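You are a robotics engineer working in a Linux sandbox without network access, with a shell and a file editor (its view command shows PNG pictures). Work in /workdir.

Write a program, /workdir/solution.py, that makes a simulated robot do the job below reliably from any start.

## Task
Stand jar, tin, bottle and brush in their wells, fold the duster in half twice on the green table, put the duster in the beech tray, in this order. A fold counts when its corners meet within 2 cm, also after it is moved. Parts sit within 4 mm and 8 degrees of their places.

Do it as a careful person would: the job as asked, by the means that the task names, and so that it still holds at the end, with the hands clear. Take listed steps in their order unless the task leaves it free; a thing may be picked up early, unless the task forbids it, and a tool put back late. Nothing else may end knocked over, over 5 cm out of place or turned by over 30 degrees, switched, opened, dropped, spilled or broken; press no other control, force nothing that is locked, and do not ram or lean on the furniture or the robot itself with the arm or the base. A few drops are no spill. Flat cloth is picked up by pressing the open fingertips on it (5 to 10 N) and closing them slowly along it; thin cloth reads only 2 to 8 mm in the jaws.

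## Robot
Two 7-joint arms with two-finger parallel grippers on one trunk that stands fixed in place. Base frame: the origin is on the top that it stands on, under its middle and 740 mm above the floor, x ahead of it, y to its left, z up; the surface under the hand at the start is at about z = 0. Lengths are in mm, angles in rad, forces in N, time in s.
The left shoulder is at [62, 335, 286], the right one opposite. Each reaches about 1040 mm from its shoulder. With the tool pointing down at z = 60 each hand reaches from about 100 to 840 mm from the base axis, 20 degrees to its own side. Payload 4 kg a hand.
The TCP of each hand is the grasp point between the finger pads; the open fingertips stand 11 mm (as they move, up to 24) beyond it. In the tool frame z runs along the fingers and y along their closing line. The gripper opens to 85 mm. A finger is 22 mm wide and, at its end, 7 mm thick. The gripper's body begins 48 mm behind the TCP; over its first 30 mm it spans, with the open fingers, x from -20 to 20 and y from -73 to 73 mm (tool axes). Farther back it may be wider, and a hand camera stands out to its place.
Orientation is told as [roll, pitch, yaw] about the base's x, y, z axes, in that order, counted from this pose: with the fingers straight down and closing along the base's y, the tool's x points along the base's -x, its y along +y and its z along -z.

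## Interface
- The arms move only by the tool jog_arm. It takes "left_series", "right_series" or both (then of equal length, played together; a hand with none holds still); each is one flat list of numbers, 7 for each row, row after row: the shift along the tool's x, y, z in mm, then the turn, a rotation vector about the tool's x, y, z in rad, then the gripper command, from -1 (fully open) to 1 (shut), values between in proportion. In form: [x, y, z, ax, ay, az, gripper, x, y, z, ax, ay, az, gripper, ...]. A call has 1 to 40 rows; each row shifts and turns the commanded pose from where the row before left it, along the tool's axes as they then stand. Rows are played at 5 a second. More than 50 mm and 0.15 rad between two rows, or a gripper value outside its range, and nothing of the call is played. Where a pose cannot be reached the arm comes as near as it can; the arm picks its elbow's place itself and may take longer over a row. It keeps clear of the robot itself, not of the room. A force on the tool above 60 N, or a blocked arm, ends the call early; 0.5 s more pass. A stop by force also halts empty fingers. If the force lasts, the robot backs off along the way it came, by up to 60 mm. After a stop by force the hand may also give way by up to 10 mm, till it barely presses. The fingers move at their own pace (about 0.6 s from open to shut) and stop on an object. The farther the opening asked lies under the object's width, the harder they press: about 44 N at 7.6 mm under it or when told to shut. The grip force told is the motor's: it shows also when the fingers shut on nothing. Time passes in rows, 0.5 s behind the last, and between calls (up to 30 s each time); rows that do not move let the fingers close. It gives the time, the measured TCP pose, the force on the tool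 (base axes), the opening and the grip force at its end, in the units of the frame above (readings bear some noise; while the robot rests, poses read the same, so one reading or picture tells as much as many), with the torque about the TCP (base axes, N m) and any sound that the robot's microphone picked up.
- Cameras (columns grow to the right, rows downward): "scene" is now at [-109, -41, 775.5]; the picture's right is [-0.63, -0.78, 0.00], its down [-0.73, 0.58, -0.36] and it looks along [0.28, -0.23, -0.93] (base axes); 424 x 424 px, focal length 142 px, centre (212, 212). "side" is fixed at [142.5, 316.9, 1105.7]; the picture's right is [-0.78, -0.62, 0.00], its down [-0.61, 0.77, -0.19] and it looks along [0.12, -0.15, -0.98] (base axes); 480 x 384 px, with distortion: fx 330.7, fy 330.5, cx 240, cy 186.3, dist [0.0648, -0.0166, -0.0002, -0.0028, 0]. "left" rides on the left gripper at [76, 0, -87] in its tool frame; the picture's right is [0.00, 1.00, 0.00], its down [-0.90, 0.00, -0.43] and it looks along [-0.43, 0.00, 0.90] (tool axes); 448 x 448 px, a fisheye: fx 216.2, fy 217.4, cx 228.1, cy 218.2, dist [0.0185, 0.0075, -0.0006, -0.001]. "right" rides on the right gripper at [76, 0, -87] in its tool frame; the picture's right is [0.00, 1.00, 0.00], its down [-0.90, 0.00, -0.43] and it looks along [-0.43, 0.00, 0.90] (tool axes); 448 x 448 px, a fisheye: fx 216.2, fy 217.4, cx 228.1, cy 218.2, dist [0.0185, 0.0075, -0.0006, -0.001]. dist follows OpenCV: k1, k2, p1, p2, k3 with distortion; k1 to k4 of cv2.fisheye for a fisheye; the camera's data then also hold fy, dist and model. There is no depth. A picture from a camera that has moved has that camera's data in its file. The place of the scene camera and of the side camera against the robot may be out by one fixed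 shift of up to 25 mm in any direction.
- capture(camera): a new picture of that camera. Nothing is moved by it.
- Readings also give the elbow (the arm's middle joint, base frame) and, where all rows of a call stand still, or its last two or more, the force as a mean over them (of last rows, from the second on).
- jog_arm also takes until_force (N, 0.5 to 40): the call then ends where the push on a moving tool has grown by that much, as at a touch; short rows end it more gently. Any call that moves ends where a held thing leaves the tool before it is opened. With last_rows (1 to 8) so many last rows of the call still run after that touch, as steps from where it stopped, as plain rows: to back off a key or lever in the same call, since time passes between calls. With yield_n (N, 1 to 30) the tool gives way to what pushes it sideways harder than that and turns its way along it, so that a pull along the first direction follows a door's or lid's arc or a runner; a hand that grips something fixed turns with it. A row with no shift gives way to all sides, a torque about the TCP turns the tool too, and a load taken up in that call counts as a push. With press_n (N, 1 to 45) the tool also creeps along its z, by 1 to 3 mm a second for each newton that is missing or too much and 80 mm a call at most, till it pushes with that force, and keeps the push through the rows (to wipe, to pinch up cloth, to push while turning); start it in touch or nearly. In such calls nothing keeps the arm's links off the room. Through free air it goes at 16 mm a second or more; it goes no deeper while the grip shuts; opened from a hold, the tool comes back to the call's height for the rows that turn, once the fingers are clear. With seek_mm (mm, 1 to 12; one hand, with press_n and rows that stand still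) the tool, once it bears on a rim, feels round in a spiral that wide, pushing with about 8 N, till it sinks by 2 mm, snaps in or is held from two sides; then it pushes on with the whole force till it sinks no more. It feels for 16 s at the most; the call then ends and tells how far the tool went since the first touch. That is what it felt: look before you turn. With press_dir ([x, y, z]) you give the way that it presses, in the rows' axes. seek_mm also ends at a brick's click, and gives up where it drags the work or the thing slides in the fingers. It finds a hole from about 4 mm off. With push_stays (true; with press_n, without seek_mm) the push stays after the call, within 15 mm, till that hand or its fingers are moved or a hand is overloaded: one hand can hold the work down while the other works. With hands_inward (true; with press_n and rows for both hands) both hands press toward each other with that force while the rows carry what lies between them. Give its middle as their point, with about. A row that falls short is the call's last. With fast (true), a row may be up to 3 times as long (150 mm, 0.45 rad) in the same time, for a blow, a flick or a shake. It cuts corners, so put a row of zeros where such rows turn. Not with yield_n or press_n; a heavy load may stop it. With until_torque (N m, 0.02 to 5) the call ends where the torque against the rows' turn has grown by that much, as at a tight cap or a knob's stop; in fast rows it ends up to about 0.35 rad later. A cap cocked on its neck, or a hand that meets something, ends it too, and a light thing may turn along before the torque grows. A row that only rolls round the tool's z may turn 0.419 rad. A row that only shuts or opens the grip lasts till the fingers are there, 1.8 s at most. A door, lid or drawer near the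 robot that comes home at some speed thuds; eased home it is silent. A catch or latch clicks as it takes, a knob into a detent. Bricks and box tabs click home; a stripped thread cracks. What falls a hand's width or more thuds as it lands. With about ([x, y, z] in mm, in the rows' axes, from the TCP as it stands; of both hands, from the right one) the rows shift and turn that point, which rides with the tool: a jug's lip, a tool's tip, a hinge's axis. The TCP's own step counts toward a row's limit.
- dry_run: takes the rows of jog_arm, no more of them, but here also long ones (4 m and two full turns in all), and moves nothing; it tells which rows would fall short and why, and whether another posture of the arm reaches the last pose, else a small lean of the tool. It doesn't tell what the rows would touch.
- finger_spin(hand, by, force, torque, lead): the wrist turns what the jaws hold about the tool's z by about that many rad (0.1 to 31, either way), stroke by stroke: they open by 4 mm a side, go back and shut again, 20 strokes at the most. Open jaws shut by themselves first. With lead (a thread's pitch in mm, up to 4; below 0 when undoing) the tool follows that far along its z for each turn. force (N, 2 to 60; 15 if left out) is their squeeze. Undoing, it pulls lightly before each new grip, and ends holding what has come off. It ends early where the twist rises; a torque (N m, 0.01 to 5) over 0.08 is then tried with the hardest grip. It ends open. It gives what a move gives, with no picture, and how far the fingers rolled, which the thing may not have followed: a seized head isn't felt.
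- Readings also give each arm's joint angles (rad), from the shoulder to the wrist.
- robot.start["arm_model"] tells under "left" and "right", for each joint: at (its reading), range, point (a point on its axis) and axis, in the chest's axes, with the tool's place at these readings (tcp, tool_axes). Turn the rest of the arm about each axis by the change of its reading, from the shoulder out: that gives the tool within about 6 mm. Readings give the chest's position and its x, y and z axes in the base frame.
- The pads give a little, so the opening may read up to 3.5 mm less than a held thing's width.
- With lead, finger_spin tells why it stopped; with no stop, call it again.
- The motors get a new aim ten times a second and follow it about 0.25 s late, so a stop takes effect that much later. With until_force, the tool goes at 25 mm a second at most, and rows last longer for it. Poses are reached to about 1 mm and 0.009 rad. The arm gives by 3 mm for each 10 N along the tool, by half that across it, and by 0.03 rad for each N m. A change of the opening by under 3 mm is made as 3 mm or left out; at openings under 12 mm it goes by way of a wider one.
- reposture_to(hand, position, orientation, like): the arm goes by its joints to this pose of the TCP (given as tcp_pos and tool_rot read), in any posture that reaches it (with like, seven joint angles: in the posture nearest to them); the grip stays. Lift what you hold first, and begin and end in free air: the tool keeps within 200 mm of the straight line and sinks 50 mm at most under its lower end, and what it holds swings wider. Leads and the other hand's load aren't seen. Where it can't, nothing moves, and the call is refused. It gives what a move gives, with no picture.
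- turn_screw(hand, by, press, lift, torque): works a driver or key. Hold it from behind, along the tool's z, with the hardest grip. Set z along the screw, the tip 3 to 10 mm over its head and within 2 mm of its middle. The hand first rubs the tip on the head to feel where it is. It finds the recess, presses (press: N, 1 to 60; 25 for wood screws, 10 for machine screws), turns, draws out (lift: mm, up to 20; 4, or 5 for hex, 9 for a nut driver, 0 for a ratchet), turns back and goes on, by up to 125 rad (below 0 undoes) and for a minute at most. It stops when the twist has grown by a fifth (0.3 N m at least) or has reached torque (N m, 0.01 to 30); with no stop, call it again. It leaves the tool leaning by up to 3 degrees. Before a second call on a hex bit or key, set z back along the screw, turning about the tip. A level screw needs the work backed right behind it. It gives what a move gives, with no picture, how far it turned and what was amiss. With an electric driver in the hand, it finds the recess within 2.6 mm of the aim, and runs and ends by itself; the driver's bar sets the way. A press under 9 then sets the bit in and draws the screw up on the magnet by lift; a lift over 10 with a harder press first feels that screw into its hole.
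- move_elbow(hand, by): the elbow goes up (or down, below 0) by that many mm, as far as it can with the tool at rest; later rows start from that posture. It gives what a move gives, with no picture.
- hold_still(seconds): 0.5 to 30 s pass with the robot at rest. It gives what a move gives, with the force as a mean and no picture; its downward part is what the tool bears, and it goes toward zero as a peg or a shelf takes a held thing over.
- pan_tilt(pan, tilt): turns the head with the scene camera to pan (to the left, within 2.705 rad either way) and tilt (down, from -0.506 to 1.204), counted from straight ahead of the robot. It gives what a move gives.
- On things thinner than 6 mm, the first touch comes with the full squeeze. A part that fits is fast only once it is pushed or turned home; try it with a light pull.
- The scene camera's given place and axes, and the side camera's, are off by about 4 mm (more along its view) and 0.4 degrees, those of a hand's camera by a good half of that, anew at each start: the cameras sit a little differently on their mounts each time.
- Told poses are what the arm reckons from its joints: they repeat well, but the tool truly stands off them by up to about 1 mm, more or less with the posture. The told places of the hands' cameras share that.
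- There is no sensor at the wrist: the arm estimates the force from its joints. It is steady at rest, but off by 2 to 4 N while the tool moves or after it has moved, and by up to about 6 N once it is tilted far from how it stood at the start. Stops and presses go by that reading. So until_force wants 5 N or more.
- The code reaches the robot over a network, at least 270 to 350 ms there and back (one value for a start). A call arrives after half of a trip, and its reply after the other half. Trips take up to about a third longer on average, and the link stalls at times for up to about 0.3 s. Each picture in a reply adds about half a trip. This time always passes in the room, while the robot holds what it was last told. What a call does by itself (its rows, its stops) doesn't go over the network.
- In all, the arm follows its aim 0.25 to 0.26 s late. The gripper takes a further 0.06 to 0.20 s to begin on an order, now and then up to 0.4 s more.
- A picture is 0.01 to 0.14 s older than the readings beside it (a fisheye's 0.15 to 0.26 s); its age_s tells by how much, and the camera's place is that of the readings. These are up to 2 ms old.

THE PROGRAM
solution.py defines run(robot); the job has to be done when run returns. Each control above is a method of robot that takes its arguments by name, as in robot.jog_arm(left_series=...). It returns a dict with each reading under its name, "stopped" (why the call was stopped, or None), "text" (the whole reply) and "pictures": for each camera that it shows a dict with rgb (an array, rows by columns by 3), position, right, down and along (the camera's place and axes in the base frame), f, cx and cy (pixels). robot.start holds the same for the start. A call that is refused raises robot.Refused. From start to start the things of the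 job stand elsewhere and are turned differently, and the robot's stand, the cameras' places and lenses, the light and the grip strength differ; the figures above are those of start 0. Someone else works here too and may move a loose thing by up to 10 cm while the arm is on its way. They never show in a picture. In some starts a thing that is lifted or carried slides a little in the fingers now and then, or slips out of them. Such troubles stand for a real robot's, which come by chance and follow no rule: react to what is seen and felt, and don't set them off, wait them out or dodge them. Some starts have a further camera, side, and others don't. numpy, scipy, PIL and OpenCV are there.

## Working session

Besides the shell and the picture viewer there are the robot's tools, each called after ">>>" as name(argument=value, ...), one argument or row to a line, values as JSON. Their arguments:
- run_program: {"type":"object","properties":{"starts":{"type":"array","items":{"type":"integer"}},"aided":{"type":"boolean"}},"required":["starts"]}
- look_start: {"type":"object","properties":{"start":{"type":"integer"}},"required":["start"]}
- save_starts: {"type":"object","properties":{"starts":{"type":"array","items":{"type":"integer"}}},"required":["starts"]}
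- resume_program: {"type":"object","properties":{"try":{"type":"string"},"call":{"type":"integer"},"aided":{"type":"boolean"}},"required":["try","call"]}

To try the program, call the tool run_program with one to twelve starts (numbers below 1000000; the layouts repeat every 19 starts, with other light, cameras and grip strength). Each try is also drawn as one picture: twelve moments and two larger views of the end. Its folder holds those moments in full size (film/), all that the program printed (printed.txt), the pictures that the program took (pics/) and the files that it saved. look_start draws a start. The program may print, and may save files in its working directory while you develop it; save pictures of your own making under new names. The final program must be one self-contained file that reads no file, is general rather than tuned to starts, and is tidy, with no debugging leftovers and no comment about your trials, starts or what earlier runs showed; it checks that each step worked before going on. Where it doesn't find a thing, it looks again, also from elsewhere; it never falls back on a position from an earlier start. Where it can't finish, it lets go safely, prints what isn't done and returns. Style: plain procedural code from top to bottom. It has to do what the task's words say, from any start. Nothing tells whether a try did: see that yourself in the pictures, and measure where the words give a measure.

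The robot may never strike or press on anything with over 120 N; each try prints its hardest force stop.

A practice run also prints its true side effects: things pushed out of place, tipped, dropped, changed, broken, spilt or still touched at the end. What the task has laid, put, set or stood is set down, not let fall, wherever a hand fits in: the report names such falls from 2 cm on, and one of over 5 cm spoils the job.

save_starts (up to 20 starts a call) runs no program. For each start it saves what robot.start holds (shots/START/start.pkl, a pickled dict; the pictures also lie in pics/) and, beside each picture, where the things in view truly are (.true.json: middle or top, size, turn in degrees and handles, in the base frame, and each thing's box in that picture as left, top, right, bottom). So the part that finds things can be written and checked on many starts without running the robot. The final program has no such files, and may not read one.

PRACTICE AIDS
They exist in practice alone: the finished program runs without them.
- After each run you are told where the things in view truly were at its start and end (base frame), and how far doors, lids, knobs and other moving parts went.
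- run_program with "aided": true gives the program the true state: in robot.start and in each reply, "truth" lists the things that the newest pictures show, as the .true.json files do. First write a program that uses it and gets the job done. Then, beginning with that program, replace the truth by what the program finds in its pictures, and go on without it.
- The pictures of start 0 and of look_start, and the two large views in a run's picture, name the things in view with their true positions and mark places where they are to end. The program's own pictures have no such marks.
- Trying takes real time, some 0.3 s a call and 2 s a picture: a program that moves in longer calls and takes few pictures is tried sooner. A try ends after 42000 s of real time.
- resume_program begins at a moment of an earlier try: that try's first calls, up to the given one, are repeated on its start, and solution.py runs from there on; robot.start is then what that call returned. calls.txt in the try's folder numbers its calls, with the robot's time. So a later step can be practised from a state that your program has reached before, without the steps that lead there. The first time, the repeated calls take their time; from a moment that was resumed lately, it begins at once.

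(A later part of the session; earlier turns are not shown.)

```bash
cd /workdir; cat src/h_duster_moves.py
```

```text
# ---------------------------------------------------------------- handling the duster

PINCH_OPENING = 38.0
DICE = np.random.default_rng(0)
LEANS = np.arange(-1.2, 1.21, 0.1)
# The way of the fingertips when hanging cloth is laid down: the share of the run still to go, and of the hanging length.
LAY_CURVE = np.array([(1.0, 1.15), (0.88, 1.03), (0.61, 0.83), (0.33, 0.47), (0.1, 0.17), (0.0, 0.0)])


def reaching(hand, tips, facing, lean, way):
    """The poses with shut fingertips at `tips` that lean by `lean`, and along `way` as far as reach demands."""
    leans = lean[..., None, :] + way[..., None, :] * LEANS[:, None]
    costs = (strain(hand, tip_pose(tips[..., None, :], tool_axes(facing[..., None], leans))) + 0.4 * LEANS ** 2
             + 9 * (norm(leans) > 0.72 + tips[..., 2:] / 600))
    return tip_pose(tips, tool_axes(facing, lean + way * LEANS[np.argmin(costs, -1)][..., None]))


def holding(hand, tips, facing, lean=np.zeros(3)):
    """The poses that hold cloth at `tips`."""
    return reaching(hand, tips, facing + 0 * tips[..., 0], lean, unit(at_height(tips - SHOULDER[hand])))


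def pinching(hand, tips, facing, lean=np.zeros(3)):
    """The poses that pinch cloth under `tips`: they lean only so that both fingertips stay level."""
    return reaching(hand, at_height(tips, ground(tips)), facing, lean, heading(facing))


def tips_of(pose):
    return pose[0] + pose[1][..., 2] * tip_length(0.0)


def over(pose, height, opening):
    """A pinching pose with the fingers this far open and their lowest edges this much higher."""
    return tip_pose(tips_of(pose) + UP * (height + 11 * abs(pose[1][2, 0])), pose[1], opening)


def hand_cost(hand, poses):
    """How hard these poses are for one arm near the cloth; from 1 on they should not be tried."""
    points = in_base(poses, hand_hull(PINCH_OPENING)[::3])
    return (strain(hand, poses) + tight(room_gap(hand, poses), 10, 50) + 0.3 * norm(lean_of(poses[1])) ** 2
            + 0.02 * wrap(facing_of(poses[1]) - angle_of(poses[0] - SHOULDER[hand])) ** 2 + missed_cost(hand, poses)
            + tight(things_gap(points, ("duster", "board")), 8, 30)
            + tight(things_gap(points, set(scene["solids"]) - {"board"}), -1, 2))


def solo_cost(hand, poses):
    """The same while the other arm is parked."""
    return hand_cost(hand, poses) + tight(arm_gap(hand, poses, scene["park"][OTHER[hand]]), 25, 80)


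def pair_cost(poses):
    """The same for both arms together. The hands may come closer to each other than the links, whose places are less sure."""
    gaps = ball_gaps("left", poses["left"], poses["right"])
    links = np.minimum(gaps[..., :11, :].min((-1, -2)), gaps[..., :11].min((-1, -2)))
    return np.maximum(*(hand_cost(hand, poses[hand]) for hand in HANDS)) + tight(gaps.min((-1, -2)), -2, 25) + tight(links, 20, 90)


def footing_cost(poses, opening=PINCH_OPENING):
    """How badly the open fingertips stand at these poses: both should be on the table, and at one height."""
    tips = tips_of(poses)[..., None, :] + poses[1][..., None, :, 1] * np.linspace(-1, 1, 5)[:, None] * (opening / 2 + 7)
    heights = np.array([ground(tips, margin) for margin in (-10, 10)])
    return np.ptp(heights, axis=(0, -1)) / 6 + tight(-box_distance(tips, scene["table"]).max(-1), 0, 10)


def reach_cost(hand, points):
    """A rough and quick measure of how hard it is for a hand to work at these points."""
    offset = at_height(points - SHOULDER[hand])
    return tight(norm(offset), 170, 330) + tight(-norm(offset), -860, -620) + tight(SIDE[hand] * angle_of(offset), -1.55, -1.2)


def lying_cost(points):
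    """How bad it is for cloth to lie at these points."""
    tall = np.min([box_distance(points, scene["solids"][name][0]) for name in ("holder", "tray")], 0)
    costs = (tight(tall, 0, 35) + tight(feet_gap(points), -5, 30) + 0.5 * tight(-box_distance(points, scene["table"]), -15, 35)
             + 0.6 * np.minimum(tight(box_distance(points, scene["solids"]["board"][0]), -10, 20), 1.5))
    return costs.max(-1) + costs.mean(-1)


def lanes(length, width, hands):
    """Free lanes in reach of the hands: the middles of their front ends, their directions and their costs."""
    ends = grid(scene["table"][0], 750, 20).reshape(-1, 3)
    ends = ends[(ends[:, 0] > 0) & (lying_cost(ends[:, None]) < 2.5) & (np.max([reach_cost(hand, ends) for hand in hands], 0) < 1.5)]
    back, aside = (a.ravel()[:, None] for a in np.meshgrid(np.linspace(-HEM, length, 9), np.linspace(-width / 2, width / 2, 7)))
    ways = heading(scene["table"][1] + np.arange(36) * np.pi / 18)
    costs = np.array([lying_cost(ends[:, None] - way * back + across(way) * aside) for way in ways])
    return np.broadcast_to(ends, costs.shape + (3,)), np.broadcast_to(ways[:, None], costs.shape + (3,)), costs


def best_lanes(ends, ways, costs, each=5):
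    """Keep a few cheap lanes of each direction that lie apart from each other."""
    rows, costs, kept = np.arange(len(costs)), costs.copy(), []
    for _ in range(each):
        columns = np.argmin(costs, 1)
        kept.append((ends[rows, columns], ways[rows, columns], costs[rows, columns]))
        costs[norm(ends - ends[rows, columns, None]) < 35] = np.inf
    ends, ways, costs = (np.concatenate(part) for part in zip(*kept))
    good = costs < costs.min() + 3
    return ends[good], ways[good], costs[good]


def laying_tips(ends, ways, hang, run):
    """The stations of the fingertips on the lanes."""
    return at_height(ends[..., None, :] - ways[..., None, :] * run * LAY_CURVE[:, :1], np.maximum(hang * LAY_CURVE[:, 1], 11.0))


def holds(hand):
    return arm[hand, "opening"] < 1 and opening_of(hand) > 0.5


def step_aside(poses):
    """One hand is to wait aside while the other swings between its pose and its park. Gives that hand and where it waits."""
    ring = heading(np.arange(12) * np.pi / 6)
    shifts = np.concatenate([np.zeros((1, 3))] + [ring * far + UP * rise for far in (50, 100, 160) for rise in (0, 120)])
    options = []
    for hand in HANDS:
        other = OTHER[hand]
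        sweep = from_polar(other, np.linspace(to_polar(other, poses[other]), to_polar(other, scene["park"][other]), 12))
        steps = shifted(poses[hand], shifts[:, None] * np.array([0.25, 0.6, 1.0])[:, None])
        steps = steps[0], np.broadcast_to(steps[1], steps[0].shape + (3,))
        costs = (pair_cost({hand: steps, other: poses[other]}).max(-1) + norm(shifts) / 400
                 + tight(arm_gap(hand, (steps[0][:, -1:], steps[1][:, -1:]), sweep).min(-1), 20, 110))
        options.append((costs.min(), hand, shifted(poses[hand], shifts[np.argmin(costs)])))
    return min(options, key=lambda option: option[0])[1:]


def approach(poses, opening):
    """Bring one hand, or both, to these poses over the cloth."""
    if len(poses) == 1:
        (hand, pose), = poses.items()
        go(hand, pose, opening=opening)
        return
    hand, wait = step_aside(poses)
    for each, pose in ((hand, wait), (OTHER[hand], poses[OTHER[hand]])):
        (go if each == hand else travel)(each, pose, opening=opening)
        raise_elbow(each, 40)
    if not move(hand, poses[hand]):
        arm[hand, "missed"].append(poses[hand])
        raise Trouble("the hands cannot come so close to each other")


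def part_hands():
    """Take two hands that have worked together out of each other's way."""
    hand, wait = step_aside({hand: pose_of(hand) for hand in HANDS})
    move(hand, wait)
    park(OTHER[hand])


def pinch(poses, width=PINCH_OPENING, depth=1.0, pace=7.5):
    """Press the open fingertips on the cloth at these poses, shut them slowly and lift a little."""
    approach({hand: over(pose, 90, width) for hand, pose in poses.items()}, width)
    jog({hand: [over(pose, 30, width)] for hand, pose in poses.items()})
    levels = dict.fromkeys(poses, -depth)
    if not jog({hand: [over(pose, -depth, width)] for hand, pose in poses.items()}, pressing=True, until_force=14 + 2 * depth):
        for hand, pose in poses.items():
            if not move(hand, over(pose, -depth, width), until_force=6) and not arm["readings"]["stopped"]:
                arm[hand, "missed"].append(pose)
                raise Trouble(f"the {hand} hand cannot reach the duster there")
            levels[hand] = max(pose_of(hand)[0][2] - over(pose, 0, width)[0][2] - 2, -depth)
    print("pressed", levels, [arm["readings"][hand + "_contact_force"][2] for hand in poses])  # DEBUG
    openings = [*np.arange(width, 0, -pace), 0.0, 0.0, 0.0]
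    jog({hand: [over(pose, levels[hand] + 0.6 * (1 - opening / width), opening) for opening in openings] for hand, pose in poses.items()},
        dict.fromkeys(poses, openings), pressing=True)
    arm["shut"] = [opening_of(hand) for hand in poses]  # DEBUG
    jog({hand: [over(pose, levels[hand] + height, 0.0) for height in (4, 8, 25)] for hand, pose in poses.items()})
    print("lifted", [opening_of(hand) for hand in poses])  # DEBUG
    arm["lifted"] = [opening_of(hand) for hand in poses]  # DEBUG
    for hand in poses:
        if not holds(hand):
            raise Trouble(f"the {hand} hand has not caught the duster")


def carry(paths, step):
    """Take the cloth through the hands' poses. If one of two hands loses it, the other goes on."""
    for _ in range(3):
        jog({hand: list(zip(*path)) for hand, path in paths.items()}, step=step)
        if not any(holds(hand) for hand in paths):
            raise Trouble("the duster has slipped out of the fingers")
        misses = np.max([norm(path[0] - pose_of(hand)[0]) for hand, path in paths.items()], 0)
        if misses[-1] < 12:
            return
        print("carry", arm["readings"]["stopped"], misses.round())  # DEBUG
        ahead = min(np.argmin(misses) + 1, len(misses) - 1)
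        if not arm["readings"]["stopped"]:
            for hand, path in paths.items():
                arm[hand, "missed"] += [(path[0][ahead], path[1][ahead])] * (f"{hand} hand out of reach" in arm["readings"]["text"])
        paths = {hand: (path[0][ahead:], path[1][ahead:]) for hand, path in paths.items()}


def let_go(hands, opening=30.0, ahead=np.zeros(3)):
    """Set the cloth down, open the fingers and draw them out of it, upward and a little ahead."""
    for _ in hands:
        heights = {hand: tips_of(pose_of(hand))[2] - ground(tips_of(pose_of(hand))) for hand in hands}
        if max(heights.values()) > 20:
            jog({hand: [shifted(pose_of(hand), UP * min(14 - heights[hand], 0))] for hand in hands}, until_force=8)
    for hand in hands:
        arm[hand, "opening"] = opening
    jog({hand: [shifted(pose_of(hand), UP * rise + ahead * min(rise, 40)) for rise in (0, 0, 0, 8, 28, 60, 110)] for hand in hands})
    if len(hands) == 2:
        part_hands()


def expect_duster(middle):
    scene["solids"]["duster"] = (at_height(middle), 0.0, 250.0, 250.0), 60.0


def carry_alone(hand, body, path, height, step):
    """Peel the pinched cloth off the table toward its body, swing it over to a lane and lay it along the path."""
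    shares = np.array([0.0, 0.2, 0.5, 0.8, 1.0])
    start = tips_of(pose_of(hand))
    carry({hand: holding(hand, at_height(start + (body - start) * shares[:, None], np.linspace(start[2], height, 5)),
                         facing_of(pose_of(hand)[1]))}, step)
    above_lane = holding(hand, at_height(tips_of(path)[0], height), facing_of(path[1][0]))
    travel(hand, above_lane, lowest=min(above_lane[0][2], pose_of(hand)[0][2]), step=step + 10)
    carry({hand: path}, step)


def pair_takes(points, inwards, style):
    """The ways to pinch at two points, from which the directions `inwards` lead toward each other.

    Each is: its cost, the index of the left hand's point, the hands' spins against those directions,
    how far the wrists lean apart, and the poses.
    """
    takes = []
    close = norm(points[0] - points[1]).min() < 230
    for first, apart in itertools.product((0, 1), (0.0, 0.2) if close else (0.0,)):
        leans = -max(apart, style["tilt"]) * inwards[0], -apart * inwards[1]
        choices = [[(spin, pinching(hand, points[index], angle_of(inwards[index]) + spin, leans[index])) for spin in (0, np.pi)]
                   for hand, index in zip(HANDS, (first, 1 - first))]
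        for left, right in itertools.product(*choices):
            poses = {"left": left[1], "right": right[1]}
            tilt = -np.sum(lean_of(poses[HANDS[first]][1]) * inwards[0], -1)
            cost = (pair_cost(poses) + sum(footing_cost(pose, style["opening"]) for pose in poses.values()) + apart
                    + 50 * style["tilt"] * np.maximum(style["tilt"] - 0.1 - tilt, 0) ** 2)
            takes.append((cost, first, (left[0], right[0]), max(apart, 0.4 * style["tilt"]), poses))
    return takes


def line_cost(middles, ways, style):
    """How hard it is to pinch in this style at both ends of these lines."""
    points = middles - ways * style["span"] / 2, middles + ways * style["span"] / 2
    return np.min([take[0] for take in pair_takes(points, (ways, -ways), style)], 0)


def pair_lanes(style):
    """Good lanes for both hands to lay the cloth on in this style."""
    ends, ways, costs = lanes(max(0.88 * style["run"], style["hang"]), style["width"], HANDS)
    for back in (0, 0.88 * style["run"]):
        sides = [ends - ways * back + across(ways) * sign * style["span"] / 2 for sign in (1, -1)]
        costs = costs + np.minimum(*(reach_cost("left", a) + reach_cost("right", b) for a, b in (sides, sides[::-1]))) / 2
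    return best_lanes(ends, ways, costs + norm(ends - scene["solids"]["duster"][0][0]) / 3000)


def plan_pair(points, inwards, body, style, ends, ways, costs):
    """Plan to lift the cloth at two points, stretch it and lay it on one of the lanes.

    The cloth on the side `body` of the points is to trail behind them.
    """
    span, hang = style["span"], style["hang"]
    best = {"cost": np.inf}
    lay = laying_tips(ends, ways, hang, style["run"])
    shares = np.linspace(0, 1, 6)[:-1, None]
    lead = ways[:, None] * style["lead"] * np.r_[0 * shares, 1 - LAY_CURVE[:, :1]]
    top = at_height(np.mean(points, 0) + unit(body) * style["draw"], lay[0, 0, 2])
    arch = UP * 90 * (norm(lay[:, :1] - top) > 200)[..., None] * (shares > 0)
    middles = np.concatenate([top + (lay[:, :1] - top) * shares + arch, lay], 1)
    for take_cost, first, spins, apart, poses in sorted(pair_takes(points, inwards, style), key=lambda take: take[0])[:4]:
        if take_cost > 4 or take_cost + costs.min() > best["cost"]:
            break
        line = unit(points[first] - points[1 - first])
        swings = wrap(angle_of(across(ways) * np.sign(across(line) @ body)) - angle_of(line))
        lines = heading(angle_of(line) + swings[:, None] * np.r_[shares[:, 0], np.ones(len(LAY_CURVE))])
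        paths = {hand: holding(hand, middles + lines * SIDE[hand] * span / 2, angle_of(-lines * SIDE[hand]) + spin,
                               lines * SIDE[hand] * (apart + 0.1 * (span < 170)) + lead) for hand, spin in zip(HANDS, spins)}
        hem = (middles - UP * hang)[:, :5, None] + lines[:, :5, None] * np.linspace(-0.5, 0.5, 7)[:, None] * style["width"]
        total = (take_cost + costs + 1.5 * pair_cost(paths).max(-1) + 0.1 * np.abs(swings)
                 + sum(np.sum((lean_of(path[1][:, -1]) - lead[:, -1]) * ways, -1) ** 2 for path in paths.values())
                 + np.max(tight(things_gap(hem, ("duster", "board", "tray")), 0, 25) + tight(feet_gap(hem).min(-1), -10, 30), -1))
        index = np.argmin(total)
        if total[index] < best["cost"]:
            best = dict(style, cost=total[index], take=poses, middle=ends[index] - ways[index] * hang / 2, way=ways[index],
                        lines=lines[index], paths={hand: (path[0][index], path[1][index]) for hand, path in paths.items()})
    return best


def span_of(poses):
    return norm(tips_of(poses["left"]) - tips_of(poses["right"]))


def lift_and_lay(plan):
    """Pinch with both hands, lift the cloth until it hangs, stretch it until it is taut, and lay it on its lane."""
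    def stations(first, last, span):
        slack = plan["lines"][first:last] * (plan["span"] - span) / 2
        return {hand: (path[0][first:last] - SIDE[hand] * slack, path[1][first:last]) for hand, path in plan["paths"].items()}

    print("pair", round(plan["cost"], 2), round(plan["span"]), [tips_of(plan["take"][hand]).round().tolist() for hand in HANDS], "->",  # DEBUG
          [tips_of(plan["paths"][hand])[-1].round().tolist() for hand in HANDS], plan["way"].round(2))  # DEBUG
    arm["plan"] = plan  # DEBUG
    pinch(plan["take"], plan["opening"], plan["depth"])
    span = min(span_of(plan["take"]), plan["span"])
    carry(stations(0, 1, span), plan["step"])
    if span < plan["span"] - 5:
        jog({hand: list(zip(*path)) for hand, path in stations(0, 1, plan["span"]).items()}, until_force=5)
        span = span_of({hand: pose_of(hand) for hand in HANDS}) - 6 * bool(arm["readings"]["stopped"])
        print("taut", round(span), arm["readings"]["stopped"], [(arm["readings"][hand + "_contact_force"], opening_of(hand)) for hand in HANDS])  # DEBUG
    carry(stations(1, 6, span), plan["step"])
    carry(stations(6, None, span), 22)
    expect_duster(plan["middle"])
    let_go(HANDS, plan["release"], plan["way"] * max(plan["lead"], 0))
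```

```bash
cd /workdir; cat src/i_duster.py
```

```text
# ---------------------------------------------------------------- spreading, folding and putting away

# How two hands lift and lay the cloth: the distance between them, the cloth's width and hanging length, the run of the lay,
# how far they draw back as they lift, how far the first wrist leans outward at the pinch and both lean ahead at the end,
# how deep they press, their openings before and after, their pace.
SPREAD = dict(span=200.0, width=DUSTER, hang=DUSTER - 34, run=DUSTER + 70, draw=90.0, tilt=0.0, lead=-0.35,
              depth=1.0, opening=PINCH_OPENING, release=30.0, step=30.0)
STRETCH = dict(SPREAD, span=330.0, width=380.0, hang=250.0, run=320.0, draw=0.0, lead=0.0)
FIRST_FOLD = dict(SPREAD, span=278.0, width=DUSTER + 24, hang=150.0, run=255.0, draw=0.0, lead=0.0, release=26.0, step=25.0)
SECOND_FOLD = dict(span=130.0, width=DUSTER / 2 + 30, hang=155.0, run=260.0, draw=0.0, tilt=0.4, lead=0.4,
                   depth=2.0, opening=40.0, release=20.0, step=15.0)
# A pinch near a corner would tuck it under, so it keeps this far from the crosses.
CORNER_CLEARANCE = 32.0
# The opening with which the fingers stand astride the folded duster's open corner.
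STRADDLE = 84.0
# The way of the fingertips into the tray: along its diagonal from its middle, and their height.
STOWING = np.array([(-185.0, 245.0), (-155.0, 231.0), (-130.0, 211.0), (-98.0, 189.0), (-30.0, 112.0), (30.0, 49.0), (81.0, 18.0)])


def clear_part(sight, trace):
    """The part of a trace that is not near a corner, nor near an end where a corner may be hidden."""
    along = 4.0 * np.arange(len(trace))
    from_end = np.minimum(along, along[::-1])
    clear, apart = from_end >= 44, np.ones(len(trace), bool)
    for _, place, _ in sight["crosses"]:
        index = np.argmin(norm(trace - place))
        if norm(trace[index] - place) < 8 and from_end[index] < 40:
            clear |= (from_end >= 16) & (np.abs(along - along[index]) < CROSSES_APART - 2 * CORNER_CLEARANCE)
        apart &= norm(trace - place) > CORNER_CLEARANCE
    usable = np.flatnonzero(clear & apart)
    return trace[usable[0]:usable[-1] + 1] if len(usable) else trace[:0]


def body_side(sight, point, line):
    """The direction across the line in which more of the cloth lies."""
    side = across(unit(line))
    return side * (1 if side @ (at_height(sight["points"][sight["mask"]].mean(0)) - point) > 0 else -1)


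def edge_holds(sight):
    """Pairs of points on one stripe: (cost, points, their ways to each other, the length of stripe between them)."""
    pairs = []
    for trace in sight["traces"][:4]:
        part = clear_part(sight, trace)
        count = min(len(part), int(SPREAD["span"] / 4) + 1)
        for length in {count, min(count, 36)}:
            for first in {0, len(part) - length} if length < count else {(len(part) - length) // 2}:
                piece = part[first:first + length]
                if length > 29 and norm(piece[0] - piece[-1]) > 112:
                    span = 4.0 * (length - 1)
                    inwards = unit(piece[8] - piece[0]), unit(piece[-9] - piece[-1])
                    pairs.append(((SPREAD["span"] - span) / 50 + DICE.uniform(0, 0.4), piece[[0, -1]], inwards, span))
    return sorted(pairs, key=lambda pair: pair[0])


def far_holds(sight):
    """Pairs of points far apart that lie near the hem, or at the ends of the heap: (cost, points)."""
    places = [(0.0, point) for trace in sight["traces"] if len(clear_part(sight, trace)) for point in clear_part(sight, trace)[[0, -1]]]
    places += [(1 - score, place + way * CORNER_CLEARANCE) for score, place, ways in sight["crosses"] for way in ways]
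    cloth = at_height(sight["points"][sight["mask"]])
    for way in heading(sight["box"][1] + np.arange(8) * np.pi / 4):
        ring = cloth[np.abs(norm(cloth - cloth[np.argmax(cloth @ way)]) - 66) < 4]
        places.append((0.8, ring.mean(0)))
    inner = ndimage.binary_erosion(sight["mask"], iterations=4).astype(np.float32)
    places = [(doubt + DICE.uniform(0, 0.3), point) for doubt, point in places if read_at(sight, inner, point) > 0.5
              and all(norm(point - place) > CORNER_CLEARANCE - 3 for _, place, _ in sight["crosses"])]
    pairs = [(doubt_a + doubt_b + max(STRETCH["span"] - norm(b - a), 0) / 80, np.array([a, b]))
             for (doubt_a, a), (doubt_b, b) in itertools.combinations(places, 2) if 130 < norm(b - a) < STRETCH["span"] + 20]
    return sorted(pairs, key=lambda pair: pair[0])


def plan_spread(sight, inset):
    """The best plan to lift the duster by one edge, pinching this far inside its stripe, and lay it out flat."""
    best, pairs = {"cost": np.inf}, edge_holds(sight)
    if not pairs:
        return best
    ends, ways, costs = pair_lanes(SPREAD)
    middles = ends - ways * CROSSES_APART / 2
    costs = costs + np.minimum(line_cost(middles, across(ways), FIRST_FOLD), 0.5 + line_cost(middles, ways, FIRST_FOLD))
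    for cost, points, inwards, span in pairs:
        if cost + 0.3 < best["cost"]:
            body = body_side(sight, np.mean(points, 0), points[1] - points[0])
            plan = plan_pair(points + body * inset, inwards, body, dict(SPREAD, span=span), ends, ways, costs - costs.min())
            print("edge", round(span), round(cost, 2), round(plan["cost"], 2))  # DEBUG
            best = min(best, dict(plan, cost=plan["cost"] + cost), key=lambda option: option["cost"])
    return best


def plan_stretch(sight):
    """The best plan to lift the duster by two points far apart: pulled taut, it falls into one plain fold and shows an edge."""
    best, (ends, ways, costs) = {"cost": np.inf}, pair_lanes(STRETCH)
    costs = costs + np.minimum(*(line_cost(ends - ways * 100 + across(ways) * sign * 80, unit(ways + across(ways) * sign), SPREAD)
                                 for sign in (1, -1)))
    for (cost, points), sign in itertools.product(far_holds(sight)[:10], (1, -1)):
        if cost + 0.3 < best["cost"]:
            line = unit(points[1] - points[0])
            plan = plan_pair(points, (line, -line), across(line) * sign, STRETCH, ends, ways, costs - costs.min())
            best = min(best, dict(plan, cost=plan["cost"] + cost), key=lambda option: option["cost"])
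    return best


def single_holds(sight):
    """Points to lift the duster by with one hand: (cost, point, the direction to the hem). Best is an end of a long stripe."""
    holds_found = []
    for trace in sight["traces"]:
        part = clear_part(sight, trace)
        for point in part[[0, len(part) // 2, -1]] if len(part) else []:
            index = np.argmin(norm(trace - point))
            hem = -body_side(sight, point, trace[index + 4] - trace[index - 4])
            holds_found.append((-max(index, len(trace) - index) / 50 - len(trace) / 100, point, hem))
    for score, place, ways in sight["crosses"]:
        holds_found += [(-score / 2, place + way * CORNER_CLEARANCE, -other) for way, other in (ways, ways[::-1])]
    inner = at_height(sight["points"][ndimage.binary_erosion(sight["mask"], iterations=12)])
    for point in DICE.permutation(inner)[:20]:
        if all(norm(point - place) > 2 * CORNER_CLEARANCE for _, place, _ in sight["crosses"]):
            holds_found.append((1 - norm(point - sight["box"][0]) / 200, point, unit(point - sight["box"][0])))
    return holds_found


def hang_and_lay(sight):
    """Lift the duster with one hand until it hangs, and draw it out, edges upward, where both hands reach it."""
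    hang = 1.25 * DUSTER
    hold_costs, points, hems = (np.repeat(part, 12, 0) for part in zip(*single_holds(sight)))
    turns = np.tile(np.arange(12) * np.pi / 6, len(points) // 12)
    hold_costs = hold_costs + 0.5 * np.cos(turns) ** 2 + DICE.uniform(0, 0.3, len(turns))
    options = []
    for hand in HANDS:
        takes = pinching(hand, points, angle_of(hems) + turns)
        take_costs = solo_cost(hand, takes) + footing_cost(takes)
        if take_costs.min() > 4:
            continue
        ends, ways, costs = lanes(hang + 20, 190, [hand])
        waists = [ends - ways * back for back in (0, 0.7 * hang)]
        costs = costs + sum(reach_cost(each, waist) for each in HANDS for waist in waists) / 2 + reach_cost(hand, ends - ways * hang)
        ends, ways, costs = best_lanes(ends, ways, costs)
        costs = costs + line_cost(ends - ways * 150, ways, dict(STRETCH, span=300.0)) + DICE.uniform(0, 0.2, len(costs))
        tips = laying_tips(ends, ways, hang, hang + 90)
        facings = angle_of(-ways)[:, None] + turns[:12, None, None]
        paths = holding(hand, tips + 0 * facings[..., None], facings)
        lay_costs = costs + solo_cost(hand, paths).max(-1)
        twists = 0.5 * (1 - np.cos(turns[:, None] - turns[:12]))
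        total = (hold_costs + take_costs)[:, None] + twists + lay_costs.min(1)
        take, spin = np.unravel_index(np.argmin(total), total.shape)
        lane = np.argmin(lay_costs[spin])
        options.append((total.min(), hand, (takes[0][take], takes[1][take]), (paths[0][spin, lane], paths[1][spin, lane]),
                        ends[lane] - ways[lane] * hang / 2))
    if not options:
        raise Trouble("no hand can get at the duster")
    cost, hand, take, path, middle = min(options, key=lambda option: option[0])
    print("hang", hand, round(cost, 2), tips_of(take).round(), "->", tips_of(path)[[0, -1]].round().tolist())  # DEBUG
    pinch({hand: take})
    carry_alone(hand, sight["box"][0], path, hang + 130, 30.0)
    expect_duster(middle)
    let_go([hand])


def plan_first_fold(lines):
    """The cloth is to hang from one of these middle lines, so that its halves fall together, and be laid down like that."""
    best, (ends, ways, costs) = {"cost": np.inf}, pair_lanes(FIRST_FOLD)
    costs = costs + line_cost(ends - ways * DUSTER / 4, ways, SECOND_FOLD)
    for (doubt, (a, b), inward), sign in itertools.product(lines, (1, -1)):
        line = unit(b - a)
        style = dict(FIRST_FOLD, span=min(norm(b - a), CROSSES_APART) + 12)
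        plan = plan_pair((a - 6 * line, b + 6 * line), (line, -line), inward * sign, style, ends, ways, costs)
        plan.update(doubt=doubt, sign=sign)  # DEBUG
        best = min(best, dict(plan, cost=plan["cost"] + doubt / 10 + 0.2 * (sign < 0), floor=costs.min()),
                   key=lambda option: option["cost"])
    return best


def straddling(points, outwards):
    """The two ways for the left and for the right hand to stand astride open corners: (cost, hand, spin, poses)."""
    options = []
    for hand, spin in itertools.product(HANDS, (0, np.pi)):
        poses = pinching(hand, points, angle_of(outwards) + spin)
        cost = solo_cost(hand, poses) + footing_cost(poses, STRADDLE) + 6 * np.maximum(np.sum(lean_of(poses[1]) * outwards, -1), 0)
        options.append((cost, hand, spin, poses))
    return options


def plan_second_fold(half):
    """The same for the half-folded cloth. A tilted pinch close to the hem catches both its layers."""
    points = half["hem"] + half["inward"] * 17.5, half["fold"] - half["inward"] * 9
    line = unit(points[1] - points[0])
    style = dict(SECOND_FOLD, span=norm(points[1] - points[0]))
    ends, ways, costs = pair_lanes(style)
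    nearest = min(HANDS, key=lambda hand: reach_cost(hand, scene["solids"]["tray"][0][0]))
    plans = []
    for sign in (1, -1):
        outwards = -unit(ways + across(ways) * sign)
        corners = ends - ways * 130 - across(ways) * sign * 62
        next_costs = np.min([option[0] for option in straddling(corners, outwards) if option[1] == nearest], 0)
        plans.append(plan_pair(points, (line, -line), across(line) * sign, style, ends, ways, costs + next_costs))
    return min(plans, key=lambda option: option["cost"])


def tray_edges():
    box = scene["solids"]["tray"][0]
    return np.concatenate([box_edges((*box[:2], *np.subtract(box[2:], wall)), TRAY_TOP) for wall in (0, 10)])


def look_at_tray():
    """Look straight down on the tray and fit its rim."""
    for _ in range(3):
        middle = scene["solids"]["tray"][0][0]
        view = look_at(middle + UP * TRAY_TOP, 320)
        find_tray([view], middle, 300)
        middle, angle = scene["solids"]["tray"][0][:2]
        contrast, shift, swing = snap(view, tray_edges(), middle, 10.0, 0.06)
        print("tray", round(contrast, 2), (middle + shift).round(), round(math.degrees(angle + swing), 1))  # DEBUG
        if contrast > 0.6:
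            scene["solids"]["tray"] = (middle + shift, angle + swing, *TRAY_SIZE), TRAY_TOP
            return
    raise Trouble("the tray cannot be made out")


def straddle_point(sight, outward):
    """The farthest place in from the open corner where the fingertips still stand on the bare table beside it."""
    reach, aside = sight["outline"] @ outward, sight["outline"] @ across(outward)
    depth = max(depth for depth in range(1, 45) if depth == 1 or np.ptp(aside[reach > reach.max() - depth]) < STRADDLE - 12)
    tip = aside[reach > reach.max() - depth]
    return outward * (reach.max() - depth + 11) + across(outward) * (tip.min() + tip.max()) / 2


def plan_stowing(point, outward):
    """Plan to take the folded duster by its four corners and lay it in the tray along a diagonal."""
    tray, angle = scene["solids"]["tray"][0][:2]
    options = []
    for (take_cost, hand, spin, take), way in itertools.product(straddling(point, outward), heading(angle + np.arange(0.5, 4) * np.pi / 2)):
        tips = at_height(tray + way * STOWING[:, :1], STOWING[:, 1])
        lead = way * np.linspace(0, 0.3, len(tips))[:, None]
        path = holding(hand, tips, angle_of(way) + spin, lead)
        hem = at_height(tips[:2, None] + across(way) * np.linspace(-60, 60, 3)[:, None], 40.0).reshape(-1, 3)
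        cost = (take_cost + np.max(strain(hand, path) + tight(room_gap(hand, path), 10, 50) + missed_cost(hand, path))
                + 0.03 * np.max(wrap(facing_of(path[1]) - angle_of(tips - SHOULDER[hand])) ** 2)
                + 2 * norm(lean_of(path[1][-1]) - lead[-1]) ** 2 + min(tight(-box_distance(tips[0], scene["table"]), 0, 80), 2)
                + tight(things_gap(hem, ("duster", "board", "tray")), 0, 25) + tight(feet_gap(hem).min(), -10, 30))
        options.append(dict(cost=cost, hand=hand, take=take, path=path, way=way))
    return min(options, key=lambda option: option["cost"])


def stow(sight, quarter):
    """Take the folded duster to the tray. The fingers gather its four corners from both sides, so that they stay together."""
    outward = unit(quarter["ways"].sum(0))
    point = straddle_point(sight, outward)
    plan = plan_stowing(point, outward)
    hand = plan["hand"]
    print("to tray", hand, round(plan["cost"], 2), plan["way"].round(2), lean_of(plan["take"][1]).round(2), lean_of(plan["path"][1][-1]).round(2))  # DEBUG
    arm["plan"] = plan  # DEBUG
    if plan["cost"] > 8:
        raise Trouble("no hand can take the duster from there to the tray")
    pinch({hand: plan["take"]}, STRADDLE, 8.0, 4.0)
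    held("gathered", hand, outward)  # DEBUG
    carry_alone(hand, point - outward * 150, plan["path"], 325.0, 20.0)
    held("laid", hand, plan["way"])  # DEBUG
    expect_duster(scene["solids"]["tray"][0][0])
    let_go([hand], 50.0, plan["way"] * 0.4)


def release_duster():
    """After a mishap: set the cloth down and lift the hands clear."""
    shut = [hand for hand in HANDS if arm[hand, "opening"] < 1]
    if shut:
        expect_duster(np.mean([pose_of(hand)[0] for hand in shut], 0))
    if any(holds(hand) for hand in shut):
        let_go(shut)
    low = [hand for hand in HANDS if pose_of(hand)[0][2] < 130]
    for hand in HANDS:
        arm[hand, "opening"] = max(arm[hand, "opening"], 30.0)
    if low:
        jog({hand: [pose_of(hand), (at_height(pose_of(hand)[0], 140), pose_of(hand)[1])] for hand in low})
    part_hands()


def open_duster(sight, tries):
    """Take the unfolded duster one step on. Tells whether that was its first fold."""
    lines = [line for line in middle_lines(sight) if line[0] < 8 + 2 * tries["flat"]] if sight["area"] > 0.72 else []
    tries["flat"] += sight["area"] > 0.8
    if lines:
        plan = plan_first_fold(lines)
        print("fold plan", round(plan["cost"], 2), round(plan.get("floor", 9), 2))  # DEBUG
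        if plan["cost"] < plan.get("floor", 0) + 4 + tries["flat"] / 2:
            record("flat", sight, plan)  # DEBUG
            lift_and_lay(plan)
            return True
    stuck, tries["area"] = abs(sight["area"] - tries["area"]) < 0.05 and sight["area"] < 0.7, sight["area"]
    plan = plan_spread(sight, 16.0 * (stuck or half_of(sight) is not None))
    if plan["cost"] > 5 or (stuck and DICE.random() < 0.3):
        other = plan_stretch(sight)
        print("stretch", round(other["cost"], 2))  # DEBUG
        plan = other if other["cost"] < plan["cost"] - 2 - 4 * (sight["area"] > 0.6) or plan["cost"] <= 5 else plan
    if plan["cost"] < 7 + 3 * sight["area"] and not (stuck and DICE.random() < 0.3):
        lift_and_lay(plan)
    else:
        hang_and_lay(sight)
    return False


def fold_and_stow():
    """Spread the duster, fold it twice and lay it in the tray. After each step it is looked at; a bad fold is made anew."""
    folds, tries = 0, dict(flat=0, area=0.0)
    for _ in range(40):
        try:
            sight = look_at_duster(*[(400.0, 2.0), (320.0, 4.0), (240.0, 6.0)][folds])
            quarter = quarter_of(sight) if folds == 2 else None
            half = half_of(sight) if folds and not quarter else None
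            record(folds, sight, quarter or half)  # DEBUG
            if quarter and ground(sight["box"][0]) == TRAY_FLOOR:
                return
            elif quarter:
                stow(sight, quarter)
            elif half and half["error"] < 24:
                plan = plan_second_fold(half)
                print("second plan", round(plan["cost"], 2))  # DEBUG
                if plan["cost"] > 12:
                    folds = 0
                    continue
                folds = 2
                lift_and_lay(plan)
                look_at_tray()
            elif folds:
                folds, tries = 0, dict(flat=0, area=0.0)
            elif open_duster(sight, tries):
                folds = 1
        except Trouble as trouble:
            print(f"Looking again: {trouble}.")
            release_duster()
    raise Trouble("the duster could not be folded")
```

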